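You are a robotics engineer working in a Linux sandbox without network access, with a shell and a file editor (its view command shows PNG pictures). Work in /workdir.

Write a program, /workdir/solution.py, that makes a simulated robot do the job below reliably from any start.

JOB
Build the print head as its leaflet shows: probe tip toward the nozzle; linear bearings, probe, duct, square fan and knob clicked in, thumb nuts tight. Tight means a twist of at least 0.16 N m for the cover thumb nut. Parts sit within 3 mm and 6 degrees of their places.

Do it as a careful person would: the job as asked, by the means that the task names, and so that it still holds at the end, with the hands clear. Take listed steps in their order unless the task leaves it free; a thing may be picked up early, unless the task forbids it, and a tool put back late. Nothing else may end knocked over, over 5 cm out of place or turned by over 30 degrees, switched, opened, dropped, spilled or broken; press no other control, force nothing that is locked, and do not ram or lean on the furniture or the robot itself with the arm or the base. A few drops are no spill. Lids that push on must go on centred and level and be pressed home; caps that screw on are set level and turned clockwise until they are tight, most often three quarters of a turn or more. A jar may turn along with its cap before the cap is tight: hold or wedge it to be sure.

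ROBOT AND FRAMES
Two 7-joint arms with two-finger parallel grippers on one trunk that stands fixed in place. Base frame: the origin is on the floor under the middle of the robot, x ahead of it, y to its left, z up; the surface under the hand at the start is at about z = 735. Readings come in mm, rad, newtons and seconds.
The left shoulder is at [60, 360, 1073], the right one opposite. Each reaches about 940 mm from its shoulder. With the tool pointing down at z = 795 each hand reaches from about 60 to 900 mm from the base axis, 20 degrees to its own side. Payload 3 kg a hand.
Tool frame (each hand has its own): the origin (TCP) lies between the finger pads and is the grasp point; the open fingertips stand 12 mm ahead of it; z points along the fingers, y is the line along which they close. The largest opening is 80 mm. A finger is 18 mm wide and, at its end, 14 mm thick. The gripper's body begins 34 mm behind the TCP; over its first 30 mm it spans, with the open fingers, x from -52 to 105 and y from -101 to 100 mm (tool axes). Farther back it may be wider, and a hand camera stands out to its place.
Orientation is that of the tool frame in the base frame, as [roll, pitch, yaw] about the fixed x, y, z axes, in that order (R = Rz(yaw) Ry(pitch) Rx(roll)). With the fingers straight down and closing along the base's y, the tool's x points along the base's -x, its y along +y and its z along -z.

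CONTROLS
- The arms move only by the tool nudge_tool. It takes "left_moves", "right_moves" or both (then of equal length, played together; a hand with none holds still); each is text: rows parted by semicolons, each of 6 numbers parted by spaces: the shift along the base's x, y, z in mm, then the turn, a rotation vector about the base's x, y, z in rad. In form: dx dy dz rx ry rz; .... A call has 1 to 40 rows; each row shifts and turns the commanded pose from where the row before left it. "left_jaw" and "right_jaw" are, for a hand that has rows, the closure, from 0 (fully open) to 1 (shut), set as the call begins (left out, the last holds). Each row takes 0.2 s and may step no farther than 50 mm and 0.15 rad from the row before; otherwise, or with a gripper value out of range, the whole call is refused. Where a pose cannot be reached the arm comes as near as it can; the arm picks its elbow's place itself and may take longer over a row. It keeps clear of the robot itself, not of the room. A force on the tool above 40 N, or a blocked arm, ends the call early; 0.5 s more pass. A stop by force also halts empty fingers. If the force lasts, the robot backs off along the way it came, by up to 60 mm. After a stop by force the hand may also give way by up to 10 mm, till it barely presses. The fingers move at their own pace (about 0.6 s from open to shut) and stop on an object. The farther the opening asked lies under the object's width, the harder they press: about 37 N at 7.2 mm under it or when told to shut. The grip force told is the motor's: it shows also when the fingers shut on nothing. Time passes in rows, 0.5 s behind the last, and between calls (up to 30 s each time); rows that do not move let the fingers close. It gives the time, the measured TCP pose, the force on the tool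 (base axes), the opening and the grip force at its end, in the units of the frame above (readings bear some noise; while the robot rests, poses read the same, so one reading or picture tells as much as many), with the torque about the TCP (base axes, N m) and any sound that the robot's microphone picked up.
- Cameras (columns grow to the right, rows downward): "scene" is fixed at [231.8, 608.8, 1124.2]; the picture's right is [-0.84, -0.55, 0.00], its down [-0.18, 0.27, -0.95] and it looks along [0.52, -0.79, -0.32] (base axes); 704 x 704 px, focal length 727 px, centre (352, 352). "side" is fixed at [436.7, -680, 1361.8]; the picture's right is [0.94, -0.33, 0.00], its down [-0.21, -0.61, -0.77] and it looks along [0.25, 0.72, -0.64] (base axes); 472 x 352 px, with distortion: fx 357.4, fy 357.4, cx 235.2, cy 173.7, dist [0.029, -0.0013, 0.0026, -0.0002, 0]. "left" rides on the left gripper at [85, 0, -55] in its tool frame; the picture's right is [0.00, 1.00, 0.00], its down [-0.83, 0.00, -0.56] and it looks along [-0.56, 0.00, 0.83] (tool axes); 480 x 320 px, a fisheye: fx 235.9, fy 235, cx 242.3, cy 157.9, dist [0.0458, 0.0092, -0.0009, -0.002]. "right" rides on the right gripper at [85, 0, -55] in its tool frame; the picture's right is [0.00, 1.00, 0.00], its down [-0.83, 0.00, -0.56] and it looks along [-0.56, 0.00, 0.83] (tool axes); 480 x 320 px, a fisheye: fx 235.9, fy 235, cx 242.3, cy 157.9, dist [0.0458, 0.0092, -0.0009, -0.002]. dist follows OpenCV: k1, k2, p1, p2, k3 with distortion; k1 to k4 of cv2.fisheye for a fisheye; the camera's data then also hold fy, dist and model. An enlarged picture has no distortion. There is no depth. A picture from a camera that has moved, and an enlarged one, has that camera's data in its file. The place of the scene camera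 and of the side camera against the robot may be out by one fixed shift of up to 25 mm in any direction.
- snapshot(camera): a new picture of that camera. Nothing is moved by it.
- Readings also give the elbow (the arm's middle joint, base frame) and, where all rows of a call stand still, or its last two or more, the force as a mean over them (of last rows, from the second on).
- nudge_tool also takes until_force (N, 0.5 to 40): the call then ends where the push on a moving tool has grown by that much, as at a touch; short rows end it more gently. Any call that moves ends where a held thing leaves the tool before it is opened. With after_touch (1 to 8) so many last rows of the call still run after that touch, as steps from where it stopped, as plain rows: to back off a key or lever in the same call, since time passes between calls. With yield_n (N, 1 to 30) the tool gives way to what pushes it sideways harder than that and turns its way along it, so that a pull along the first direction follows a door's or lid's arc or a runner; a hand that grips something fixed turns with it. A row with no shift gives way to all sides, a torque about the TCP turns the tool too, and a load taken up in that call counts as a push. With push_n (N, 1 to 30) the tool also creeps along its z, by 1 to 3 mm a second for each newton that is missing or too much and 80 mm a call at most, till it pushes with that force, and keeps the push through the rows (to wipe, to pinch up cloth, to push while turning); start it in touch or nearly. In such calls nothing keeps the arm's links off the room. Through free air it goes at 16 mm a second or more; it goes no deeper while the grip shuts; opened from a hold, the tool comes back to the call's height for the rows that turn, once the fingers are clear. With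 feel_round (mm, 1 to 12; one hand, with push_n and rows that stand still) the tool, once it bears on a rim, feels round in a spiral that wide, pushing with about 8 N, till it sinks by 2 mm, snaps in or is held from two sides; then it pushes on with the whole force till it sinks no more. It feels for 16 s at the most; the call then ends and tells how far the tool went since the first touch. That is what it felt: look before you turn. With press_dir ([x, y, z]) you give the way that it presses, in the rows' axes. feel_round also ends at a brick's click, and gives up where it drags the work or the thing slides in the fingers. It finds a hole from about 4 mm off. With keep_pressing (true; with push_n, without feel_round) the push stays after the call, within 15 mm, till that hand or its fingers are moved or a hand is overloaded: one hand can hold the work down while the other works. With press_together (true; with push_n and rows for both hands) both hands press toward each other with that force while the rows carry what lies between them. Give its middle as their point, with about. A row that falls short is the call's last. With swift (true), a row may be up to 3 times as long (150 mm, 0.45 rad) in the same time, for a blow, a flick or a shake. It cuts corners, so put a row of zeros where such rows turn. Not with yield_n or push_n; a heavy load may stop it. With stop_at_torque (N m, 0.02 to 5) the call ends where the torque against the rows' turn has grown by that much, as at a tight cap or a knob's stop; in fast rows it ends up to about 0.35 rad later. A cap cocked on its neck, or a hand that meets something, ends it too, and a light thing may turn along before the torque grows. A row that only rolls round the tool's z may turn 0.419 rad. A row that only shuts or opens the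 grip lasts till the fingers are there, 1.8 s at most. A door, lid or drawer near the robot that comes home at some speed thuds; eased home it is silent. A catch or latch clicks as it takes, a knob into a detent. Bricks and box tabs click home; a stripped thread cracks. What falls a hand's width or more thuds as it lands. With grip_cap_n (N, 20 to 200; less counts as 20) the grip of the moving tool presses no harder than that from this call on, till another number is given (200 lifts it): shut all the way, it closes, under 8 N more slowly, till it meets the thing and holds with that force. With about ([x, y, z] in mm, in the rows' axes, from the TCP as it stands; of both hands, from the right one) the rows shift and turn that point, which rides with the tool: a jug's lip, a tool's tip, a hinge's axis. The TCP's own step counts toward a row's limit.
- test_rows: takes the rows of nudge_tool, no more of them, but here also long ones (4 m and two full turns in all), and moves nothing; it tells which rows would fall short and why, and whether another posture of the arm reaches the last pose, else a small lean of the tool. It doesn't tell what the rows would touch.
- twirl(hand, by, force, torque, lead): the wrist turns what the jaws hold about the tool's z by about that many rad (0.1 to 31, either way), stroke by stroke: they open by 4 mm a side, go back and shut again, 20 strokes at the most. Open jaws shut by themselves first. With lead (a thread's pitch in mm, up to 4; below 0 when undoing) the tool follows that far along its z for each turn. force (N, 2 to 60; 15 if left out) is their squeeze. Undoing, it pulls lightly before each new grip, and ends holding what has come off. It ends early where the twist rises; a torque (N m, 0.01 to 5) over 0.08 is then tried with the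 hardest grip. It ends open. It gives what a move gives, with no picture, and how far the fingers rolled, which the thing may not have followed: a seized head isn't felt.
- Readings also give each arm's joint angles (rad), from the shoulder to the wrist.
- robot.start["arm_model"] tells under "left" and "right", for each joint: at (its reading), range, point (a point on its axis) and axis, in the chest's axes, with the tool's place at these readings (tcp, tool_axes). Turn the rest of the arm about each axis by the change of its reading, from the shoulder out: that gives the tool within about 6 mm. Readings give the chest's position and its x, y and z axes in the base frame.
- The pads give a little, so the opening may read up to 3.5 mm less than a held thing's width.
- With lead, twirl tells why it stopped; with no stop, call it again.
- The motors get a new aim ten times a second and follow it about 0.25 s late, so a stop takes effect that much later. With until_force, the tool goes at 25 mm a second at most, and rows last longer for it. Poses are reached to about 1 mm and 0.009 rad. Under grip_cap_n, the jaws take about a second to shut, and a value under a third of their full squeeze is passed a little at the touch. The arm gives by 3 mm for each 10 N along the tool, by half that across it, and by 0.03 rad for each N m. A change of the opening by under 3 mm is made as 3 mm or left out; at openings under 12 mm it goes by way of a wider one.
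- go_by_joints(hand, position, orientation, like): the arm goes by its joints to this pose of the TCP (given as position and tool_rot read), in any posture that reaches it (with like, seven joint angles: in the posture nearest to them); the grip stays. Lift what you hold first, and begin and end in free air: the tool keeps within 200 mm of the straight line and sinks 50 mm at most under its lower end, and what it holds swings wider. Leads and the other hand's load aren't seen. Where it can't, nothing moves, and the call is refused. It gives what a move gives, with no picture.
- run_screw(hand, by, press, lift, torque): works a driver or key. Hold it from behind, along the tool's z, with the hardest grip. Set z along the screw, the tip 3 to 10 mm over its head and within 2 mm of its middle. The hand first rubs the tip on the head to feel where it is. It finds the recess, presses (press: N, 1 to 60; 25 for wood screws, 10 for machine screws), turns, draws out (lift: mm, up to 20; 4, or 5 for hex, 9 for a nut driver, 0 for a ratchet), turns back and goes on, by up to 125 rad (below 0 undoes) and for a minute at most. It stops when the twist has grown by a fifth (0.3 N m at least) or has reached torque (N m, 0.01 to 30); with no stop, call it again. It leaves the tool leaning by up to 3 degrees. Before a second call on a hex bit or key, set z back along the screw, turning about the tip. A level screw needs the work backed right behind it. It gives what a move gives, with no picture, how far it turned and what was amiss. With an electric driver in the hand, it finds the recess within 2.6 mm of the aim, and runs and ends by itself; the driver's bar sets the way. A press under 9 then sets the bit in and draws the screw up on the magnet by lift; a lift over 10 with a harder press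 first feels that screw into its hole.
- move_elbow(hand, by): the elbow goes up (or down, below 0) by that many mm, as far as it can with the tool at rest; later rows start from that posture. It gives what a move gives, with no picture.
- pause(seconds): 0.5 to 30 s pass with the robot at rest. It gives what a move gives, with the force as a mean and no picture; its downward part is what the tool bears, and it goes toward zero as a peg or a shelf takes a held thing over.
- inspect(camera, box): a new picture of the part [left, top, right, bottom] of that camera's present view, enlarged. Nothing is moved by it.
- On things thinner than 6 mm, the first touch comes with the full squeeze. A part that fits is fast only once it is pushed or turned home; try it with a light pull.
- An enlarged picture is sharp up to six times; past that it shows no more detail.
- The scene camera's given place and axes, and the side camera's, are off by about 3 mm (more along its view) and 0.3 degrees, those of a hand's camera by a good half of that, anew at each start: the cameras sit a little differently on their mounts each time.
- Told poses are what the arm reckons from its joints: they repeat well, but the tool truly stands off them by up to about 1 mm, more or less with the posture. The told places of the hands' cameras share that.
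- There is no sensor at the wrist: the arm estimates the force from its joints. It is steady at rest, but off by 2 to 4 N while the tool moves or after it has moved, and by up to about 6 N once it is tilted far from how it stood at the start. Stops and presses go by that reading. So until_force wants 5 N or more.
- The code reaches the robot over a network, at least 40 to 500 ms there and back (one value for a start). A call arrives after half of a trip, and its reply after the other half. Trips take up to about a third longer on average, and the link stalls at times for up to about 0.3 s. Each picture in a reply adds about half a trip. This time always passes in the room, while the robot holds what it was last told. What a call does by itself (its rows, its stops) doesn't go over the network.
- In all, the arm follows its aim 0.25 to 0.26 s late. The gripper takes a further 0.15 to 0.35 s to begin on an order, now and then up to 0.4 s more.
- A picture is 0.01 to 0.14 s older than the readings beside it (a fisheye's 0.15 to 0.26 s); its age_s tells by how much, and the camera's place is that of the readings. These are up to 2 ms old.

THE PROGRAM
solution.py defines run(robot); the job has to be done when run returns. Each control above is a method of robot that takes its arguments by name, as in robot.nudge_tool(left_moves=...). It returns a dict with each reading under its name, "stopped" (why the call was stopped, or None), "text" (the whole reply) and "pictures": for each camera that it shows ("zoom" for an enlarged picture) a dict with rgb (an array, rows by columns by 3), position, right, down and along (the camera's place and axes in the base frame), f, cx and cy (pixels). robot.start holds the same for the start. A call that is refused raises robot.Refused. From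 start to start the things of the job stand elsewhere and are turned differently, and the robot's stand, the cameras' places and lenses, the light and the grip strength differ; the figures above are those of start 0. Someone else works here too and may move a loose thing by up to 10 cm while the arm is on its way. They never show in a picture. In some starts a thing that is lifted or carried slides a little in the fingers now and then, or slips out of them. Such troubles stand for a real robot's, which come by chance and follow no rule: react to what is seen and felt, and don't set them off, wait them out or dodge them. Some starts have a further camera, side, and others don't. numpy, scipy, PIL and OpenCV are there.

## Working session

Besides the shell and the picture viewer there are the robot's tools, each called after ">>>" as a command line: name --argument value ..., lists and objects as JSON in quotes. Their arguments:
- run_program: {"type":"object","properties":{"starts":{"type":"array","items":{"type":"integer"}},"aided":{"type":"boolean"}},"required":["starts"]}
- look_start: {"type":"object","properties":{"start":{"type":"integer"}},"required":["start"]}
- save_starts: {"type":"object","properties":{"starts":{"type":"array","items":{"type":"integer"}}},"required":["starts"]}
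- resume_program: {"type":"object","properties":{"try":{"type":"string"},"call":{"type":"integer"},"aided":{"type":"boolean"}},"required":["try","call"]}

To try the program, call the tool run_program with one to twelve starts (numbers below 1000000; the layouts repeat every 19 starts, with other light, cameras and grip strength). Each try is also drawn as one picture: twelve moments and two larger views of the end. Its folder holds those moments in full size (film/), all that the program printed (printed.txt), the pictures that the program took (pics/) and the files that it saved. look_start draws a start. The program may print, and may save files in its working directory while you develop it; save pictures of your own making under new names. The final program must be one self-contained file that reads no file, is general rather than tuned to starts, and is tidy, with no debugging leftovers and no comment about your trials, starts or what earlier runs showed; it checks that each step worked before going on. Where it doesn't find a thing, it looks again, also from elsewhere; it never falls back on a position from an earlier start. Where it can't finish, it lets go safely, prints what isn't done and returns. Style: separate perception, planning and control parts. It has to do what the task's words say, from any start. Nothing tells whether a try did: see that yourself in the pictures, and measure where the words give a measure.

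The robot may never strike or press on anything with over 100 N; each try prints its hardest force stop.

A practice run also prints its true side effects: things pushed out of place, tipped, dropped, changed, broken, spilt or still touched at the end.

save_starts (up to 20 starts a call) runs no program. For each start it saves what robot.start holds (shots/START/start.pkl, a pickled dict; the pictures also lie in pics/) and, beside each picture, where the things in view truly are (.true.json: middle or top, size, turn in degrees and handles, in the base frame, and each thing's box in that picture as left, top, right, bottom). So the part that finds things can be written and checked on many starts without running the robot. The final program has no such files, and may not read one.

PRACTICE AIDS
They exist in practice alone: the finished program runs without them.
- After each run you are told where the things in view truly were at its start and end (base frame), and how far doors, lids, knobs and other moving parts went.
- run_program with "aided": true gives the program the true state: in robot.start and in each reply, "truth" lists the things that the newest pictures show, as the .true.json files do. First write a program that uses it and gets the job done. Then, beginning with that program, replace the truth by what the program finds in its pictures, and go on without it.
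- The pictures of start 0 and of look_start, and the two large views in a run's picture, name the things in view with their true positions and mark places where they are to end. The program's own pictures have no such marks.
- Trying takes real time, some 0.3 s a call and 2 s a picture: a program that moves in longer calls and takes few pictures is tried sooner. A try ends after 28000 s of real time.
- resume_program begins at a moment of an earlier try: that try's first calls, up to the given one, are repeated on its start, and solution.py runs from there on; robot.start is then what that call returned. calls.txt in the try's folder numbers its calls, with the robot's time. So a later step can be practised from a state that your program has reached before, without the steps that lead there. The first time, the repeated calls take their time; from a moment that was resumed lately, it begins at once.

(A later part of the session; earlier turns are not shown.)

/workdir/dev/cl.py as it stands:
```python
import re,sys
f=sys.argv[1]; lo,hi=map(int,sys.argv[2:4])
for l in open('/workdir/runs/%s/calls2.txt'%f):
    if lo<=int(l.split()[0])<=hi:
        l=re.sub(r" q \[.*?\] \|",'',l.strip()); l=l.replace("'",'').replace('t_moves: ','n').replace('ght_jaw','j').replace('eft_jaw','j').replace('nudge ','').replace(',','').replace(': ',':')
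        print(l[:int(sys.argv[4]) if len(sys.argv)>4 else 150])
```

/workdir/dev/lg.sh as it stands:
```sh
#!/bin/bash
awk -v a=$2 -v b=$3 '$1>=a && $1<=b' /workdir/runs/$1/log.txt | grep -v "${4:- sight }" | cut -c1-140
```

```bash
cd /workdir; cat src/50_arm.py src/55_hands.py
```

```text
# =====================================================================================
# Control
# =====================================================================================


class Trouble(Exception):
    """A step did not go as it should."""


class CarriageLost(Trouble):
    """The carriage is not where it was."""


class FellShort(Trouble):
    """An arm does not get to a pose."""

    def __init__(self, side, goal):
        super().__init__(f'the {side} hand fell short')
        self.side, self.goal = side, goal


def as_rows(start, poses):
    steps = [np.r_[(B - A)[:3, 3], turn_between(A, B)] for A, B in zip([start] + poses, poses)]
    return '; '.join(' '.join(f'{value:.5f}' for value in step) for step in steps)


class Arm:
    """One arm with its gripper and camera.

    `tool` is the measured pose and `aim` the commanded one, round which the measured pose scatters.
    """

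    def __init__(self, robot, side):
        self.robot, self.side = robot, side
        start = robot.start
        self.reach = Reach(pose(start['chest position'], np.array(start['chest axes']).T), start['arm_model'][side])
        self.sounds = []
        self.read(start)
        self.lens = View(start['pictures'][side])
        self.mount = inverse(self.tool) @ self.lens.told
        self.mount_error = np.eye(4)
        self.usual_table = None
        outward = np.sign(self.reach.shoulder[1])
        self.rest = tool_pose(self.reach.shoulder + (290, 210 * outward, -30), 0.3 * outward)

    def read(self, reply):
        turn = Rotation.from_euler('xyz', reply[f'{self.side}_tool_rot']).as_matrix()
        self.aim = self.tool = pose(reply[f'{self.side}_position'], turn)
        self.twist = reply[f'{self.side}_moment'][2]
        self.opening = reply[f'{self.side}_grip_width']
        self.squeeze = reply[f'{self.side}_gripper_force']
        self.joints = reply[f'{self.side}_joint angles']
        self.stopped = reply.get('stopped')
        if reply.get('heard'):
            self.sounds.append(reply['heard'])

    @property
    def is_holding(self):
        return self.opening > 2 and self.squeeze > 8

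    @property
    def is_wound_up(self):
        return self.joints[1] < 0 and abs(self.joints[2]) > 1.1

    def is_at(self, goal):
        return gap_between(self.tool, goal) < 2.5 and angle_between(self.tool, goal) < 0.03

    def nudge(self, poses, opening=None, **options):
        """Sends the tool through the poses. Tells whether it was stopped on the way."""
        if opening is not None:
            options[f'{self.side}_jaw'] = float(np.clip(1 - opening / FULL_OPENING, 0, 1))
        options[f'{self.side}_moves'] = as_rows(self.aim, poses)
        self.read(self.robot.nudge_tool(**options))
        if not self.stopped:
            self.aim = poses[-1]
        return bool(self.stopped)

    def go(self, *goals, step=45.0, opening=None):
        """Moves through free air by way of the goals."""
        legs = [(A, B) for A, B in zip([self.aim, *goals], goals) if not np.allclose(A, B)]
        poses = [T for A, B in legs for T in self.reach.path(A, B, step)] or [goals[-1]]
        for first in range(0, len(poses), 40):
            leg = poses[first:first + 40]
            self.nudge(leg, opening)
            for lagging in (True, False, True):
                if not self.stopped and not self.is_at(leg[-1]) and gap_between(self.tool, leg[-1]) < 20:
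                    self.aim = self.aim if lagging else self.tool
                    self.nudge(self.reach.path(self.aim, leg[-1], step))
            if self.stopped or not self.is_at(leg[-1]):
                self.aim = self.tool
                raise Trouble(f'the {self.side} hand {self.stopped}') if self.stopped else FellShort(self.side, goals[-1])
            self.trim(0.1)

    def trim(self, share):
        """Makes the next moves make up for a share of the present miss."""
        self.aim = blend(self.aim, self.tool, share)

    def settle(self, goal, within=0.3, tries=3):
        """Comes down on the goal, and again till the tool is centred on it."""
        for _ in range(tries):
            self.go(shifted(goal, 7 * UP), goal, step=4.0)
            miss = (self.tool - goal)[:3, 3]
            self.trim(0.6)
            if np.hypot(miss[0], miss[1]) < within and angle_between(self.tool, goal) < 0.007:
                break

    def lower(self, goal, force, step=1.5):
        """Goes down to the goal unless the push grows by `force` first. Tells whether it touched."""
        over = shifted(goal, max(0.0, self.aim[2, 3] - goal[2, 3] - 0.5) * UP)
        step = max(step, gap_between(over, goal) / 36)
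        touched = self.nudge([over] + self.reach.path(over, goal, step), until_force=force)
        level = shifted(goal, (self.tool - goal)[2, 3] * UP)
        if touched and self.is_at(level):
            self.aim = level
        elif not touched and not self.is_at(goal):
            self.nudge([level])
        return touched

    def rise(self, by, step=15.0):
        self.go(shifted(self.aim, max(by, 0.0) * UP), step=step)

    def open(self, opening):
        self.nudge([self.aim], opening)

    def release(self, opening):
        """Lets go, and opens farther while the fingers have hold of something wider."""
        self.nudge([shifted(self.aim, UP)], opening)
        while self.is_holding and self.opening > opening and opening < FULL_OPENING:
            opening += 5
            self.open(opening)

    def roll(self, point, heading, opening=None):
        """Brings the upright tool to a point and turns it to a heading."""
        headings = np.linspace(self.heading, heading, int(abs(heading - self.heading) / 0.35) + 2)[1:]
        if self.nudge([tool_pose(point, h) for h in headings], opening) and gap_between(self.tool, pose(point)) > 10:
            raise Trouble(f'the {self.side} hand {self.stopped}')

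    @property
    def heading(self):
        return self.reach.split(self.aim)[0]

    def unwind(self):
        """Brings the elbow back up if it has swung aside. With the upper arm leaning the wrong way, that would wind the shoulder up."""
        if abs(self.joints[2]) > 0.5 and self.joints[1] * self.reach.upper_arm_lean(self.tool) > 0.03:
            self.read(self.robot.move_elbow(hand=self.side, by=300))

    def go_home(self):
        """Goes by the joints to the posture that the arm had at the start."""
        place, turn, joints = (list(self.robot.start[f'{self.side}_{name}']) for name in ('position', 'tool_rot', 'joint angles'))
        try:
            self.read(self.robot.go_by_joints(hand=self.side, position=place, orientation=turn, like=joints))
        except self.robot.Refused:
            self.read(self.robot.go_by_joints(hand=self.side, position=place, orientation=turn))

    def view(self, picture, blockers=()):
        blockers = [(hand_shape(round(self.opening)), self.tool), *blockers]
        return View(picture, self.mount_error, blockers, self.tool @ self.mount, self.usual_table)

    def snapshot(self):
        return self.view(self.robot.snapshot(camera=self.side)['pictures'][self.side])

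    def look(self, point, radius, blockers=()):
        """An enlarged picture of what lies within `radius` of a point."""
        local = apply(inverse(self.tool @ self.mount), point)
        size = self.lens.size
        half = min(max(radius * self.lens.focal[0] / np.linalg.norm(local), size[0] / 12), size[1] / 2)
        middle = np.clip(self.lens.to_pixels(local), half, size - half)
        box = [int(round(v)) for v in (*(middle - half), *(middle + half))]
        return self.view(self.robot.inspect(camera=self.side, box=box)['pictures']['zoom'], blockers)


TILE_SPACING = np.array([170.0, 200.0, 0.0])
CALIBRATION_VIEWS = ((0.1, 0.0), (0.65, 1.0), (0.7, -0.5), (0.5, -2.0))     # slant and swing
THREE_SIDES = ((0.6, 0.9), (0.6, -1.2), (-0.15, 0.0))


class Scout:
    """Moves the arms over the table, one at a time, and keeps what is known of it up to date."""

    def __init__(self, robot):
        self.robot = robot
        self.arms = {side: Arm(robot, side) for side in ('left', 'right')}
        self.arm = self.arms['left']
        self.bench = Bench()
        self.planner = Planner({side: arm.reach for side, arm in self.arms.items()}, self.bench)
        self.surveys = 0

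    def use(self, side):
        """Makes one arm the working one, with the other out of its way."""
        for arm in self.arms.values():
            if arm.side != side:
                self.park(arm)
        self.arm = self.arms[side]
        if self.arm.is_wound_up:
            self.park(self.arm)

    def use_nearest(self, point):
        self.use(min(self.arms.values(), key=lambda arm: np.linalg.norm(arm.reach.shoulder - point) - 60 * (arm is self.arm)).side)

    def park(self, arm, opening=FULL_OPENING):
        if gap_between(arm.tool, arm.rest) > 20:
            self.arm = arm
            try:
                arm.rise(TABLE_Z + 130 - arm.aim[2, 3], 45)
                self.travel(arm.rest, opening)
            except FellShort:
                with suppress(FellShort):
                    arm.rise((arm.rest - arm.aim)[2, 3], 45)
                arm.go_home()
                self.travel(arm.rest, opening)

    def travel(self, goal, opening=None, load=None, but=None):
        """Moves over the things on the table to a goal, slowly where that leads near to something tall."""
        arm = self.arm
        arm.unwind()
        goals = self.planner.way(arm.side, arm.aim, goal, opening or arm.opening, load, but)
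        tall = self.bench.clutter[self.bench.clutter[:, 2] > TABLE_Z + 25]
        cramped = any(hand_clearance(T, FULL_OPENING, tall, 30.0) < 30 for T in goals)
        arm.go(*goals, step=15.0 if cramped else 45.0, opening=opening)

    def look_from_above(self, point, radius, distance=380, slant=0.3, swing=0.0, blockers=()):
        arm = self.arm
        for farther in (0, 40, 80, 120):
            goal = arm.reach.vantage(arm.mount, point, distance + farther, slant, swing * arm.reach.roll_sense)
            if hand_clearance(goal, arm.opening, self.bench.clutter) > 15:
                break
        with suppress(FellShort):
            self.travel(goal)
        return arm.look(point, radius, blockers)

    def carriage_places(self):
        """Where to look for the carriage: where it last was, where teal showed at the start, then all over."""
        if self.bench.carriage is not None:
            yield self.bench.carriage[:3, 3]
        views = [View(picture) for picture in self.robot.start['pictures'].values()]
        seen = sorted((spot for view in views for spot in spots(view, CARRIAGE)), key=lambda spot: np.hypot(*spot[:2]))
        yield from [spot for spot in seen if spot[0] > 250 and np.hypot(*spot[:2]) < 900][:3]
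        yield from (np.array([x, y, TABLE_Z]) for x in (420, 660) for y in (0, 260, -260))

    def find_carriage(self):
        head = self.bench.head()
        for place in self.carriage_places():
            for radius in (210, 140):
                found = sight_carriage(self.look_from_above(place, radius), head, place)
                place = found.pose[:3, 3]
                if found.score > 0.5:
                    self.bench.carriage = found.pose
                    return
                if found.score == 0:
                    break
        raise Trouble('the carriage was not found')

    def calibrate(self, side):
        """Finds how an arm's camera truly sits."""
        self.use(side)
        self.find_carriage()
        arm, middle = self.arm, self.bench.carriage[:3, 3] + 15 * UP
        views = [self.look_from_above(middle, 105, 270, slant, swing) for slant, swing in CALIBRATION_VIEWS]
        pads = arm.look(arm.tool[:3, 3], 58)
        pads.blockers = []
        error, carriage = calibrate(views, self.bench.carriage, pads, arm.tool, arm.opening)
        for view in views:
            view.camera = view.told @ error
        if min(score(view, CARRIAGE.shape, carriage) for view in views) < 0.45:
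            raise Trouble('the views of the carriage do not agree')
        arm.mount_error, arm.usual_table, self.bench.carriage = error, views[0].table_colour, carriage

    def survey(self, kinds=KINDS):
        """Looks over the table round the carriage, from other places each time."""
        first = not len(self.bench.ground)
        self.surveys += 1
        rows, columns = (3, 4) if self.surveys % 2 else (4, 5)
        middle = self.bench.carriage[:3, 3] - (40, 0, 0)
        wide = []
        for k, column in enumerate(np.arange(columns) - (columns - 1) / 2):
            for row in (np.arange(rows) - (rows - 1) / 2) * (-1) ** k:
                place = middle + TILE_SPACING * (row, column, 0)
                self.use_nearest(place)
                view = self.look_from_above(place, 135, slant=0.4 if first else 0.25)
                self.bench.note([found for kind in kinds for found in sightings(view, kind)])
                if first:
                    wide.append(self.arm.snapshot())
        if first:
            self.bench.note_clutter(clutter_in(wide, self.bench.carriage[:3, 3]))

    def seek(self, kind, place, radius=140):
        """Looks for a part round the place where it last was."""
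        place = np.array([*place[:2], TABLE_Z])
        self.bench.note(sightings(self.look_from_above(place, radius, slant=0.2, blockers=self.bench.built()), kind))

    def hunt(self, kind, place):
        """Looks from three sides for a part that has fallen near a place."""
        place = np.array([*place[:2], TABLE_Z + 15])
        self.use_nearest(place)
        self.find_carriage()

        def views_of(point, radius):
            return [self.look_from_above(point, radius, 330, slant, swing, self.bench.built()) for slant, swing in THREE_SIDES]

        found = []
        for spot in strange_spots(views_of(place, 130), kind, self.bench.things(), place):
            found.append(sight_fallen(views_of(spot, 2 * kind.shape.radius + 5), kind, spot))
            if found[-1].is_sure and found[-1].score > 0.65:
                break
        least = 0.55 if kind.cue in GREYS else LIKELY
        return max((part for part in found if part.score > least), key=lambda part: part.score, default=None)

    def confirm(self, part):
        """Takes a closer look at a part that is not yet sure."""
        self.use_nearest(part.middle)
        again = sight(self.look_from_above(part.middle, part.kind.shape.radius + 40, slant=0.1), part.kind, part.cue_spot)
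        again.views += np.linalg.norm(again.middle - part.middle) < 4
        self.bench.loose.remove(part)
        if again.is_sure:
            self.bench.note([again])
        else:
            around = sightings(self.arm.look(part.middle, 140, self.bench.built()), part.kind)
            self.bench.note([found for found in around if found.trust > 0.8 and not part.covers(found.middle)])

    def locate(self, kind):
        """A sure sighting of a loose part of this kind."""
        for search_again in (False, True, True):
            if search_again:
                self.survey({seat.kind for seat in self.bench.open_seats()})
            for _ in range(6):
                parts = [part for part in self.bench.candidates(kind) if part.trust > (0.6 if search_again else 0.8)]
                if not parts:
                    break
                if parts[0].is_sure:
                    return parts[0]
                self.confirm(parts[0])
        raise Trouble(f'no {kind.name} was found')
```

```bash
cd /workdir; cat src/60_build.py
```

```text
CLEAR_HEIGHT = 78.0     # over the table, at which a part passes over all of the carriage
CLICK_FORCE = 32.0
TIGHT_TWIST = 0.16      # N m
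FREE_RUN = 11 * np.pi   # a nut has a good six turns of thread, and surely runs free for this much of them
NUT_OPENING = 32.0
POKES = [(0.0, 0.0), (0.0, 0.0), *circle(1.1, sides=4), *circle(1.7, sides=8)[1::2]]


@dataclass
class Load:
    """The part in the hand."""
    part: Sighting
    hold: Hold
    gripped: np.ndarray     # its pose in the tool's frame as it was gripped, or after it last slid
    held: np.ndarray        # and as it was last seen
    slid: bool = False


class Builder(Scout):
    """Takes the parts, puts them on the carriage and checks each."""

    def __init__(self, robot):
        super().__init__(robot)
        self.load = None
        self.lost = None            # a part that has fallen, and about where
        self.delivered = False      # whether the present step's part has been let go at its seat
        self.turned = 0.0           # how far it has been screwed on
        self.doubts = []

    def prepare(self):
        for side in self.arms:
            self.persist(self.calibrate, side)
        self.persist(self.survey)

    def build(self):
        self.prepare()
        for seat in self.bench.open_seats():
            self.planner = Planner(self.planner.reaches, self.bench)
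            self.delivered = False
            self.persist(self.mount, seat, tries=14)
            self.bench.seated.append(seat)

    def persist(self, step, *arguments, tries=3):
        for left in reversed(range(tries)):
            try:
                return step(*arguments)
            except (Trouble, self.robot.Refused) as trouble:
                if not left:
                    raise Trouble(trouble) from None
                print(f'Trying again: {trouble}')
                with suppress(Trouble, self.robot.Refused):
                    self.recover()
                    if isinstance(trouble, FellShort):
                        self.planner.missed.append((trouble.side, trouble.goal))
                        self.park(self.arm, None)
                    if isinstance(trouble, CarriageLost):
                        self.find_carriage()

    def recover(self):
        """Lifts the hand clear, and notes where its part has fallen if that has slipped out."""
        arm = self.arm
        if self.load and not arm.is_holding:
            self.load, self.lost = None, Sighting(self.load.part.kind, arm.tool @ self.load.held)
        if not self.load:
            arm.release(min(arm.opening + 6, FULL_OPENING))
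        with suppress(FellShort):
            arm.rise(TABLE_Z + 120 - arm.aim[2, 3])

    def finish(self):
        """Lays down what is still held and clears the hands away."""
        for step in (self.recover, self.lay_aside) if self.load else ():
            with suppress(Trouble, self.robot.Refused):
                step()
        for arm in sorted(self.arms.values(), key=lambda arm: arm is not self.arm):
            with suppress(Trouble):
                self.persist(self.park, arm)

    # ----- taking, carrying and laying down

    def take(self, part, carry):
        self.use(carry.side)
        arm, kind, grip = self.arm, part.kind, carry.hold.grip
        to_tool = carry.take.twin @ carry.hold.tool
        self.travel(self.planner.overlook(arm.side, arm.mount, part.pose @ to_tool, part.middle), FULL_OPENING)
        high = arm.look(part.middle, kind.shape.radius + 18)
        seen = sight(high, kind, part.cue_spot)
        self.follow(part, seen.pose, seen.score)

        self.planner.failed.append((carry.side, carry.hold))
        tool = part.pose @ to_tool
        hover = shifted(tool, (TABLE_Z + kind.shape.high[2] + 20 - tool[2, 3]) * UP)
        arm.go(shifted(hover, max(10, TABLE_Z + 85 - hover[2, 3]) * UP), step=15, opening=grip.width + TAKE_PLAYS[0])
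        if arm.lower(hover, 12, 5):
            raise Trouble(f'something is in the way over the {kind.name}')
        arm.trim(0.8)
        low = arm.look(part.middle, kind.shape.radius + 8)
        T = fit_closely(high, low, kind, part.pose)
        self.follow(part, T, score(low, kind.shape, T))

        tool = part.pose @ to_tool
        if carry.take.play != TAKE_PLAYS[0]:
            arm.open(grip.width + carry.take.play)
        arm.lower(tool, 10, 4)
        if arm.tool[2, 3] > tool[2, 3] + 3.5:
            raise Trouble(f'the fingers met something at the {kind.name}')
        arm.open(0)
        if abs(arm.opening - (grip.width - 0.9)) > 2.2:
            raise Trouble(f'the fingers did not close on the {kind.name} as they should')
        miss = (inverse(arm.tool) @ tool)[:3, 3]
        held = shifted(inverse(carry.hold.tool), miss * (1, 0, 1))
        self.load = Load(part, carry.hold, held, held)
        if part in self.bench.loose:
            self.bench.loose.remove(part)
        arm.rise(20)

    def follow(self, part, T, merit):
        """Takes a fresh pose for a part. If the part has gone or moved much, it has to be planned for anew."""
        T, before = part.kind.like(T, part.pose), part.pose
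        if merit > LIKELY - 0.07:
            part.pose = T
            if gap_between(T, before) < 6 and angle_between(T, before) < 0.15:
                return
        elif part.kind is not CARRIAGE:
            self.bench.loose.remove(part)
            self.arm.rise(TABLE_Z + 100 - self.arm.aim[2, 3])
            self.arm.open(FULL_OPENING)
            self.seek(part.kind, part.middle)
        if part.kind is CARRIAGE:
            self.find_carriage()
        raise Trouble(f'the {part.kind.name} is not where it was seen')

    def carry_to(self, goal):
        load = self.load
        self.travel(goal, load=apply(load.held, load.part.kind.shape.corners), but=load.part)
        self.check_load()

    def check_load(self):
        """Looks how the part sits in the fingers."""
        arm, load = self.arm, self.load
        kind = load.part.kind
        if not arm.is_holding:
            raise Trouble(f'the {kind.name} slipped out of the fingers')
        if kind is not CARRIAGE:
            view = arm.look(apply(arm.tool @ load.held, kind.shape.middle), kind.shape.radius + 9)
            load.held, _ = fit_held(view, kind, load.hold.grip, arm.tool, load.gripped)
            if gap_between(load.held, load.gripped) > 1.5:
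                load.gripped, load.slid = load.held, True

    def lay_down(self, target, stance):
        arm, load = self.arm, self.load
        self.carry_to(shifted(target @ stance.twin @ inverse(load.held), 25 * UP))
        tool = target @ stance.twin @ inverse(load.held)
        arm.go(shifted(tool, 22 * UP))
        arm.lower(shifted(tool, -4 * UP), 8, 2)
        if arm.tool[2, 3] > tool[2, 3] + 6:
            self.bench.clutter = np.r_[self.bench.clutter, target[None, :3, 3]]
            raise Trouble(f'there is no room to lay the {load.part.kind.name} down')
        arm.release(load.hold.grip.width + stance.play)
        self.load = None
        if load.part.kind is CARRIAGE:
            self.bench.carriage = target
        else:
            self.bench.loose.append(Sighting(load.part.kind, target, 1.0, views=2))
        arm.rise(load.part.kind.shape.high[2] + 20)

    def lay_aside(self):
        """Lays the held part on a free place."""
        _, target, carry = self.planner.relay(self.load.part, {(self.arm.side, self.load.hold): Stance(np.eye(4), 0, 0)})
        if carry:
            self.lay_down(target, carry.put)
        else:
            self.lay_down(self.load.part.kind.like(self.load.part.pose, self.arm.tool @ self.load.held), Stance(np.eye(4), PUT_PLAY, 0))

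    def shift(self, part, target, carry):
        """Moves a thing to another place on the table."""
        if carry is None:
            raise Trouble(f'there is no way to move the {part.kind.name}')
        self.take(part, carry)
        self.lay_down(target, carry.put)

    def rescue(self, part):
        """Takes a part that lies tilted or cramped as best it can, and lays it on a free place."""
        way = self.planner.rescue(part)
        if way is None:
            raise Trouble(f'the fingers cannot get at the {part.kind.name}')
        self.use(way.side)
        self.planner.rescued.append(way.take)
        self.bench.loose = [other for other in self.bench.loose if other is not part]
        arm, self.lost = self.arm, part
        self.travel(shifted(way.take, (TABLE_Z + 115 - way.take[2, 3]) * UP), way.opening)
        arm.trim(0.5)
        arm.lower(way.take, 8, 3)
        arm.open(0)
        if not arm.is_holding:
            raise Trouble(f'the fingers missed the {part.kind.name}')
        arm.rise(25, 3)
        for put in (way.put, way.take):
            try:
                self.travel(shifted(put, 25 * UP), load=apply(way.held, part.kind.shape.corners))
                break
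            except FellShort:
                self.planner.missed.append((arm.side, put))
            finally:
                self.lost = Sighting(part.kind, arm.tool @ way.held)
        arm.lower(shifted(put, -min(12, lowest_of_hand(put) - TABLE_Z) * UP), 7, 2)
        arm.release(way.opening + 10)
        with suppress(FellShort):
            arm.go(drawn_back(arm.aim), step=10)
        arm.rise(max(TABLE_Z + 125 - arm.aim[2, 3], 30))
        arm.go(tool_pose(arm.aim[:3, 3], arm.heading))

    def retrieve(self, seat):
        """Finds the part that has fallen, and sees that it lies properly on the table unless it is in its seat."""
        for _ in range(3):
            part = self.find_carriage() if self.lost.kind is CARRIAGE else self.hunt(self.lost.kind, self.lost.middle)
            if part is None:
                break
            if part.kind is seat.kind and self.seat_error(part, seat) < (1.8 if self.delivered else seat.entry - 1):
                self.lost, self.delivered = None, True
                return
            if tilt_of(part.pose) < 0.1 + 2 / part.kind.shape.radius and part.pose[2, 3] < TABLE_Z + 3:
                self.bench.loose.append(Sighting(part.kind, level_pose(*part.pose[:2, 3], TABLE_Z, yaw_of(part.pose)), 1.0, views=2))
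                break
            self.rescue(part)
        else:
            raise Trouble(f'the {self.lost.kind.name} does not lie upright yet')
        self.lost, self.delivered = None, False

    def bring_near(self):
        """Brings the carriage to where both arms reach all of it."""
        target = self.planner.handy_pose()
        if target is None:
            return
        for part in self.planner.in_the_way(target):
            keep_off = apply(target, outer_points(CARRIAGE.shape))
            self.shift(part, *self.planner.relay(part, self.planner.takes(part), keep_off=keep_off)[1:])
        carriage = Sighting(CARRIAGE, self.bench.carriage)
        self.shift(carriage, target, self.planner.carry_to_table(carriage, target))

    # ----- mounting

    def mount(self, seat):
        if self.lost:
            self.retrieve(seat)
        if not self.delivered:
            if self.load and self.load.part.kind is not seat.kind:
                self.lay_aside()
            if not self.load:
                self.fetch(seat)
            self.insert(seat)
        self.fasten(seat)

    def fetch(self, seat):
        """Takes up the part for a seat, by way of a free place if no one hold serves at both ends."""
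        planner = self.planner
        if not self.bench.seated and planner.stretch(self.bench.carriage[:3, 3]) > 0.2:
            self.bring_near()
        part = self.locate(seat.kind)
        carry = planner.carry_to_seat(part, seat)
        if carry is None or carry.cost > 4:
            cost, target, first_leg = planner.relay(part, planner.takes(part), seat)
            if min(cost, carry.cost if carry else np.inf) > 5 + 20 * len(planner.rescued):
                self.rescue(part)
                raise Trouble(f'the {seat.kind.name} lay too cramped to be held properly')
            if carry is None or cost + 1.5 < carry.cost:
                self.shift(part, target, first_leg)
                part = self.bench.loose[-1]
                carry = planner.carry_to_seat(part, seat)
        if carry is None:
            raise Trouble(f'no arm can bring the {seat.kind.name} to its seat')
        self.take(part, carry)

    def view_seat(self, seat, radius):
        """A picture of the carriage round a seat, past the held part."""
        arm = self.arm
        middle = (apply(self.bench.carriage, seat.place) + seat.entry * UP + arm.tool[:3, 3]) / 2
        return arm.look(middle, radius, self.bench.mounted() + [(seat.kind.shape, arm.tool @ self.load.held)])

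    def follow_carriage(self, views, reach=8.0):
        """Fits the carriage anew, within `reach` of where it was."""
        poses = [self.bench.carriage @ level_pose(yaw=yaw) for yaw in np.linspace(-reach, reach, 7) / 130]
        T = fit_flat(views, CARRIAGE.shape, search(views, CARRIAGE.shape, poses, shift_grid(reach, 1), 0.8)[0])
        if score(views[-1], CARRIAGE.shape, T) < 0.5:
            raise CarriageLost('the carriage is not where it was')
        self.bench.carriage = T

    def insert(self, seat):
        """Lowers the held part into its seat, feeling round if it will not go in, and lets go."""
        arm, load = self.arm, self.load
        stance = self.planner.puts(load.part, seat).get((arm.side, load.hold))
        if stance is None:
            self.lay_aside()
            raise Trouble(f'the {seat.kind.name} has to be held another way')

        def tool_at(height, offset=(0, 0)):
            return self.bench.carriage @ shifted(seat.pose, (*offset, height)) @ stance.twin @ inverse(load.held)

        self.carry_to(tool_at(max(seat.entry + 35, CLEAR_HEIGHT - seat.place[2])))
        views = [self.view_seat(seat, 75)]
        self.follow_carriage(views)
        for offset in POKES:
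            free_depth = seat.entry - self.planner.lowest_free(tool_at, np.arange(seat.slide, seat.entry + 1, 0.5), arm.opening)
            if free_depth < 2.5 or (load.slid and len(self.planner.failed) < 4):
                break
            arm.go(tool_at(seat.entry + 5), step=20)
            self.follow_carriage(views + [self.view_seat(seat, 60)], 2.0)
            self.check_load()
            views = []
            arm.sounds.clear()
            arm.settle(tool_at(seat.entry + 2.5, offset))
            arm.lower(tool_at(seat.slide or -6, offset), 12)
            depth = (tool_at(seat.entry) - arm.tool)[2, 3]
            if depth > min(3, 0.55 * free_depth) or self.heard_click or not arm.is_holding:
                if seat.fixing == 'clicks' and not seat.slide and not self.heard_click and arm.is_holding:
                    arm.lower(shifted(arm.aim, -20 * UP), CLICK_FORCE, 1)
                arm.release(load.hold.grip.width + PUT_PLAY)
                self.load, self.delivered, self.turned = None, True, 0.0
                return
            arm.rise(5)
        arm.rise(TABLE_Z + 120 - arm.aim[2, 3])
        self.lay_aside()
        if load.slid and len(self.planner.failed) < 2:
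            raise Trouble(f'the {seat.kind.name} slid in the fingers')
        self.lost = self.bench.loose.pop()
        raise Trouble(f'the {seat.kind.name} did not go in as it was held')

    @property
    def heard_click(self):
        return any('snap' in sound or 'click' in sound for sound in self.arm.sounds)

    def fasten(self, seat):
        """Checks a part that has been let go at its seat, and presses or screws it home."""
        tight = seat.fixing == 'screws' and self.screw(seat)
        for presses in range(3):
            view = self.view_seated(seat)
            if not seat.centres and not self.heard_click and self.centre(seat, view):
                view = self.view_seated(seat)
            height = self.seat_error(fit_seated([view], seat.kind, self.bench.carriage @ seat.pose), seat)
            if height < 1.8 and (seat.fixing != 'clicks' or self.heard_click or presses == 2):
                break
            if seat.fixing == 'screws' and height < seat.entry + 2:
                raise Trouble(f'the {seat.kind.name} stands {height:.1f} mm over its seat')
            if presses == 2 or height > seat.entry + 2:
                self.lost = Sighting(seat.kind, self.bench.carriage @ seat.pose)
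                raise Trouble(f'the {seat.kind.name} is not in its seat')
            self.press(seat)
        if seat.fixing == 'clicks' and not self.heard_click:
            self.doubts.append(f'the {seat.kind.name} is in place, but no click was heard')
        if seat.fixing == 'screws' and not tight:
            self.doubts.append(f'a {seat.kind.name} is down, but its twist was not felt to reach {TIGHT_TWIST} N m')

    def view_seated(self, seat):
        """A picture of a part in its seat, with the hand drawn back."""
        arm, bench = self.arm, self.bench
        arm.rise(TABLE_Z + max(CLEAR_HEIGHT + 12, seat.place[2] + seat.entry + 55) - arm.aim[2, 3])
        arm.open(FULL_OPENING)
        view = arm.look(apply(bench.carriage, seat.place), 70, bench.mounted() + [(seat.kind.shape, bench.carriage @ seat.pose)])
        self.follow_carriage([view])
        view.blockers[-1] = (CARRIAGE.shape, bench.carriage)
        return view

    def centre(self, seat, view):
        """Draws a rod along its cradle if it does not lie in the middle. Tells whether it did."""
        arm, target = self.arm, self.bench.carriage @ seat.pose
        offset = offset_along(view, seat.kind.shape, target)
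        hold = self.planner.hold_in_seat(arm.side, seat) if abs(offset) > 1.6 else None
        if hold is None:
            return False
        outward = np.sign(hold.grip.y)
        before, after = (target @ pose((0, outward * max(0, outward * shift), seat.slide)) @ hold.tool for shift in (offset, -offset))
        opening = hold.grip.width + PUT_PLAY + (0 if outward else 2 * abs(offset))
        arm.go(shifted(before, (arm.aim - before)[2, 3] * UP), shifted(before, 45 * UP), opening=opening, step=20)
        if not arm.lower(before, 10, 3):
            arm.open(0)
            arm.go(after, step=1)
            arm.release(opening)
        return True

    def seat_error(self, part, seat):
        """How far a part stands over a seat; infinite if it is not in line with it."""
        target = self.bench.carriage @ seat.pose
        error = inverse(target) @ part.kind.like(part.pose, target)
        in_line = part.score > LIKELY - 0.07 and np.hypot(*error[:2, 3]) < 2.6 and abs(yaw_of(error)) < 0.09 and tilt_of(error) < 0.15
        return error[2, 3] if in_line else np.inf

    def press(self, seat):
        """Presses on the middle of a part with shut fingers."""
        arm, target = self.arm, self.bench.carriage @ seat.pose
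        points = apply(target, outer_points(seat.kind.shape))
        top = np.append(target[:2, 3], round_about(points, target[:3, 3], 9)[:, 2].max(initial=0))
        goal, cost = self.planner.upright_at(arm.side, top, arm.heading, np.r_[self.bench.obstacles(), points])
        if cost == np.inf:
            raise Trouble(f'there is no room to press the {seat.kind.name} home')
        arm.go(shifted(goal, (arm.aim - goal)[2, 3] * UP), shifted(goal, (seat.entry + 4) * UP), opening=0, step=20)
        arm.lower(shifted(goal, -15 * UP), CLICK_FORCE if seat.fixing == 'clicks' else 10, 1)

    # ----- screwing

    def screw(self, seat):
        """Runs a nut down and tightens it, until the carriage begins to turn along. Tells whether it felt tight."""
        arm, point = self.arm, self.over_nut(seat)
        first, last = self.planner.stroke(arm.side, point, NUT_OPENING)
        if first - last < 1.2:
            raise Trouble('there is no room to turn the thumb nut')
        arm.open(NUT_OPENING)
        upright = tool_pose(point, np.clip(arm.heading, last, first))
        arm.go(shifted(upright, max(0.0, (arm.aim - upright)[2, 3]) * UP))
        arm.lower(upright, 12, 4)
        readings, drags = [], 0
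        while self.turned < 2 * FREE_RUN and drags < 3:
            if arm.heading < last + 0.5 or (arm.tool - arm.aim)[2, 3] < 3:
                self.bear_on_nut(seat, first)
            readings.append(self.turn_nut(min(max(FREE_RUN - self.turned, 0.25), arm.heading - last - 0.2)))
            dragged = self.carriage_turn(seat) > 0.04
            if dragged or np.mean(readings[-4:]) - np.median(readings) > TIGHT_TWIST:
                twist = np.mean([self.turn_nut(0.035) for _ in range(5)]) - np.median(readings)
                drags += self.carriage_turn(seat) > 0.04
                if twist > TIGHT_TWIST:
                    break
        else:
            twist = 0.0
        arm.roll(self.over_nut(seat), arm.heading, NUT_OPENING)
        return twist > TIGHT_TWIST

    def over_nut(self, seat):
        return apply(self.bench.carriage, seat.place) + 18.5 * UP

    def bear_on_nut(self, seat, heading):
        """Grips a nut afresh and bears down on it, which keeps the carriage from turning along."""
        arm, point = self.arm, self.over_nut(seat)
        arm.roll(point, arm.heading, NUT_OPENING)
        arm.roll(point, heading)
        arm.open(0)
        if abs(arm.opening - NUT.grips[0].width) > 2.5:
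            raise Trouble('the fingers did not close on the thumb nut')
        arm.roll(point - np.clip(0.17 * arm.squeeze, 4, 6) * UP, heading)

    def turn_nut(self, angle):
        """Turns the nut on; gives the reading of the twist."""
        self.arm.roll(self.arm.aim[:3, 3], self.arm.heading - angle)
        self.turned += angle
        return self.arm.twist

    def carriage_turn(self, seat):
        """How far the carriage has turned along with a nut since the last look."""
        bench, pivot = self.bench, apply(self.bench.carriage, seat.place)
        view = self.arm.look(pivot - 30 * UP, 90, [(NUT.shape, bench.carriage @ seat.pose)])
        before, shape = bench.carriage, bench.head().shape
        T = fit_swivelled(view, shape, before, pivot)
        if score(view, shape, T) < LIKELY:
            self.turned = max(self.turned, FREE_RUN)
            raise CarriageLost('the carriage has turned away')
        bench.carriage = T
        return wrap(yaw_of(before) - yaw_of(T))


def run(robot):
    builder = Builder(robot)
    try:
        builder.build()
    except Trouble as trouble:
        print(f'Gave up: {trouble}')
    builder.finish()
    missing = [seat.kind.name for seat in builder.bench.open_seats()]
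    print('Not mounted: ' + ', '.join(missing) if missing else 'The print head is built.')
    for doubt in builder.doubts:
        print(f'In doubt: {doubt}')
```

```bash
cd /workdir/dev; for a in "60 606 618" "62 320 332" "64 355 367" "65 580 592" "67 113 118"; do set -- $a; echo "== $1"; ./lg.sh 032_start$1 $2 $3; python3 cl.py 032_start$1 $(( $2 + 4 )) $(( $2 + 7 )) 170; done; grep -h "passed its limit" ../runs/032_start60/calls2.txt
```

```text
== 60
606 fit_flat [-0.3  0.4  0.4][ 0.   0.  -0.4] 0.86
606 fit_seated [ 0.3  0.3 -0.1][-1.3  0.5  0. ] 0.79
606 > mount ======== knob
606 > take knob [ 395.8 -124.2  740.1] 0.97 v2 right g0 f0 lean 0.00 play 14 cost 0.0
610 lower 12 False [-0.7  0.  -0.1] []
611 fit_closely [ 0.5  0.2 -0.4][0. 0. 0.] 0.84 0.98
612 lower 10 True [-0.5 -0.2  0. ] []
614 < take 23.2
616 fit_held [-0.   0.  -0.5][ 0.2 -1.2  0. ] 0.93
617 fit_flat [ 0.2 -0.3 -0.3][ 0.   0.  -0.8] 0.90
610 t1125 r {l_force:12 n12} [395.0 -123.9 764.9] F [0.0 2.2 1.1] Mz -0.14 w 37.7 0.0
611 inspect right
612 t1128 r {l_force:10 n6} [395.6 -123.9 747.6] F [0.0 2.2 -0.6] Mz -0.13 w 37.7 0.1 stopped in row 6 (right hand):the force on the tool passed its limit at 40 N (the re
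613 t1130 r {j:1.0 n1} [395.4 -124.0 747.9] F [0.6 0.9 2.1] Mz -0.12 w 23.2 29.4
== 62
324 lower 12 False [-0.1 -0.3 -1.3] []
325 fit_closely [ 0.4 -0.  -0.7][-0.  -0.  -0.2] 0.94 0.97
326 lower 10 True [-0.2  0.1  1. ] []
328 < take 31.3
331 fit_held [ 0.1  0.1 -0.3][-0.2  0.2  0. ] 0.87
332 fit_flat [-0.3 -0.6 -0.4][0.  0.  0.1] 0.96
324 t488 l {l_force:12 n13} [417.2 285.9 760.7] F [1.4 0.6 1.6] Mz 0.1 w 45.9 0.1
325 inspect left
326 t490 l {l_force:10 n4} [416.9 286.6 749.5] F [0.5 0.4 -0.6] Mz -0.01 w 45.9 0.0 stopped in row 4 (left hand):the force on the tool passed its limit at 40 N (the readi
327 t491 l {j:1.0 n1} [416.9 286.5 749.6] F [0.5 0.5 -0.5] Mz -0.02 w 31.3 34.7
== 64
359 lower 12 False [-0.5 -0.3 -1.2] []
360 fit_closely [ 0.1  0.1 -0.1][ 0.   0.  -0.1] 0.94 0.92
361 lower 10 True [-0.6 -1.  -0.5] []
363 < take 31.3
365 fit_held [ 0.2  0.1 -0.1][0.1 0.  0.3] 0.96
366 fit_flat [ 0.4  0.2 -0.2][0. 0. 0.] 0.92
359 t587 l {l_force:12 n13} [427.7 137.6 760.8] F [-1.5 0.2 0.2] Mz 0.14 w 45.7 0.2
360 inspect left
361 t589 l {l_force:10 n5} [427.5 136.9 747.4] F [-3.3 2.9 7.4] Mz -0.09 w 45.7 0.1 stopped in row 5 (left hand):the force on the tool passed its limit at 40 N (the readi
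362 t591 l {j:1.0 n1} [427.3 136.8 747.4] F [-0.7 0.0 0.1] Mz -0.02 w 31.3 39.9
== 65
584 lower 12 False [-0.3  0.3  0.6] []
585 fit_closely [-0.4 -0.1 -0.8][-0.  0.  0.] 0.98 0.99
586 lower 10 True [ 0.  -0.2  0.8] []
588 < take 22.7
590 fit_held [-0.   0.1 -0.3][ 0.1 -0.1 -0. ] 0.95
591 fit_flat [-0.   0.   0.2][0.  0.  0.9] 0.86
584 t875 r {l_force:12 n12} [298.4 -214.8 765.6] F [-0.1 0.8 0.3] Mz 0.05 w 38.1 0.1
585 inspect right
586 t877 r {l_force:10 n6} [298.3 -215.4 749.3] F [-0.1 -0.3 -0.1] Mz -0.04 w 38.1 0.0 stopped in row 6 (right hand):the force on the tool passed its limit at 40 N (the r
587 t878 r {j:1.0 n1} [298.2 -215.4 749.2] F [-0.1 -0.5 -0.2] Mz -0.02 w 22.7 30.3
== 67
114 lower 12 True [0.4 0.3 6. ] []
115 lower 32.0 True [ 1.1  0.9 18.9] ['snap']
117 t194 r {n5} [589.1 -64.6 824.5] F [0.8 -0.1 -0.5] Mz 0.06 w 28.2 0.0
118 t196 r {j:0.0 n1} [589.0 -64.4 824.2] F [0.9 -0.3 -0.5] Mz 0.09 w 79.6 0.1
119 inspect right
120 t205 r {j:0.0 n39} [541.7 -472.9 861.1] F [0.0 0.3 -0.7] Mz 0.1 w 79.6 0.1
612 t1128 nudge r {'l_force': 10, 't_moves': 6} [395.6, -123.9, 747.6] F [0.0, 2.2, -0.6] Mz -0.13 w 37.7 0.1 q [ 0.9  0.4 -0.2 -2.1] | stopped in row 6 (right hand): the force on the tool passed its limit at 40 N (the readings are from after the stop); the commanded pose is now the measured one
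```

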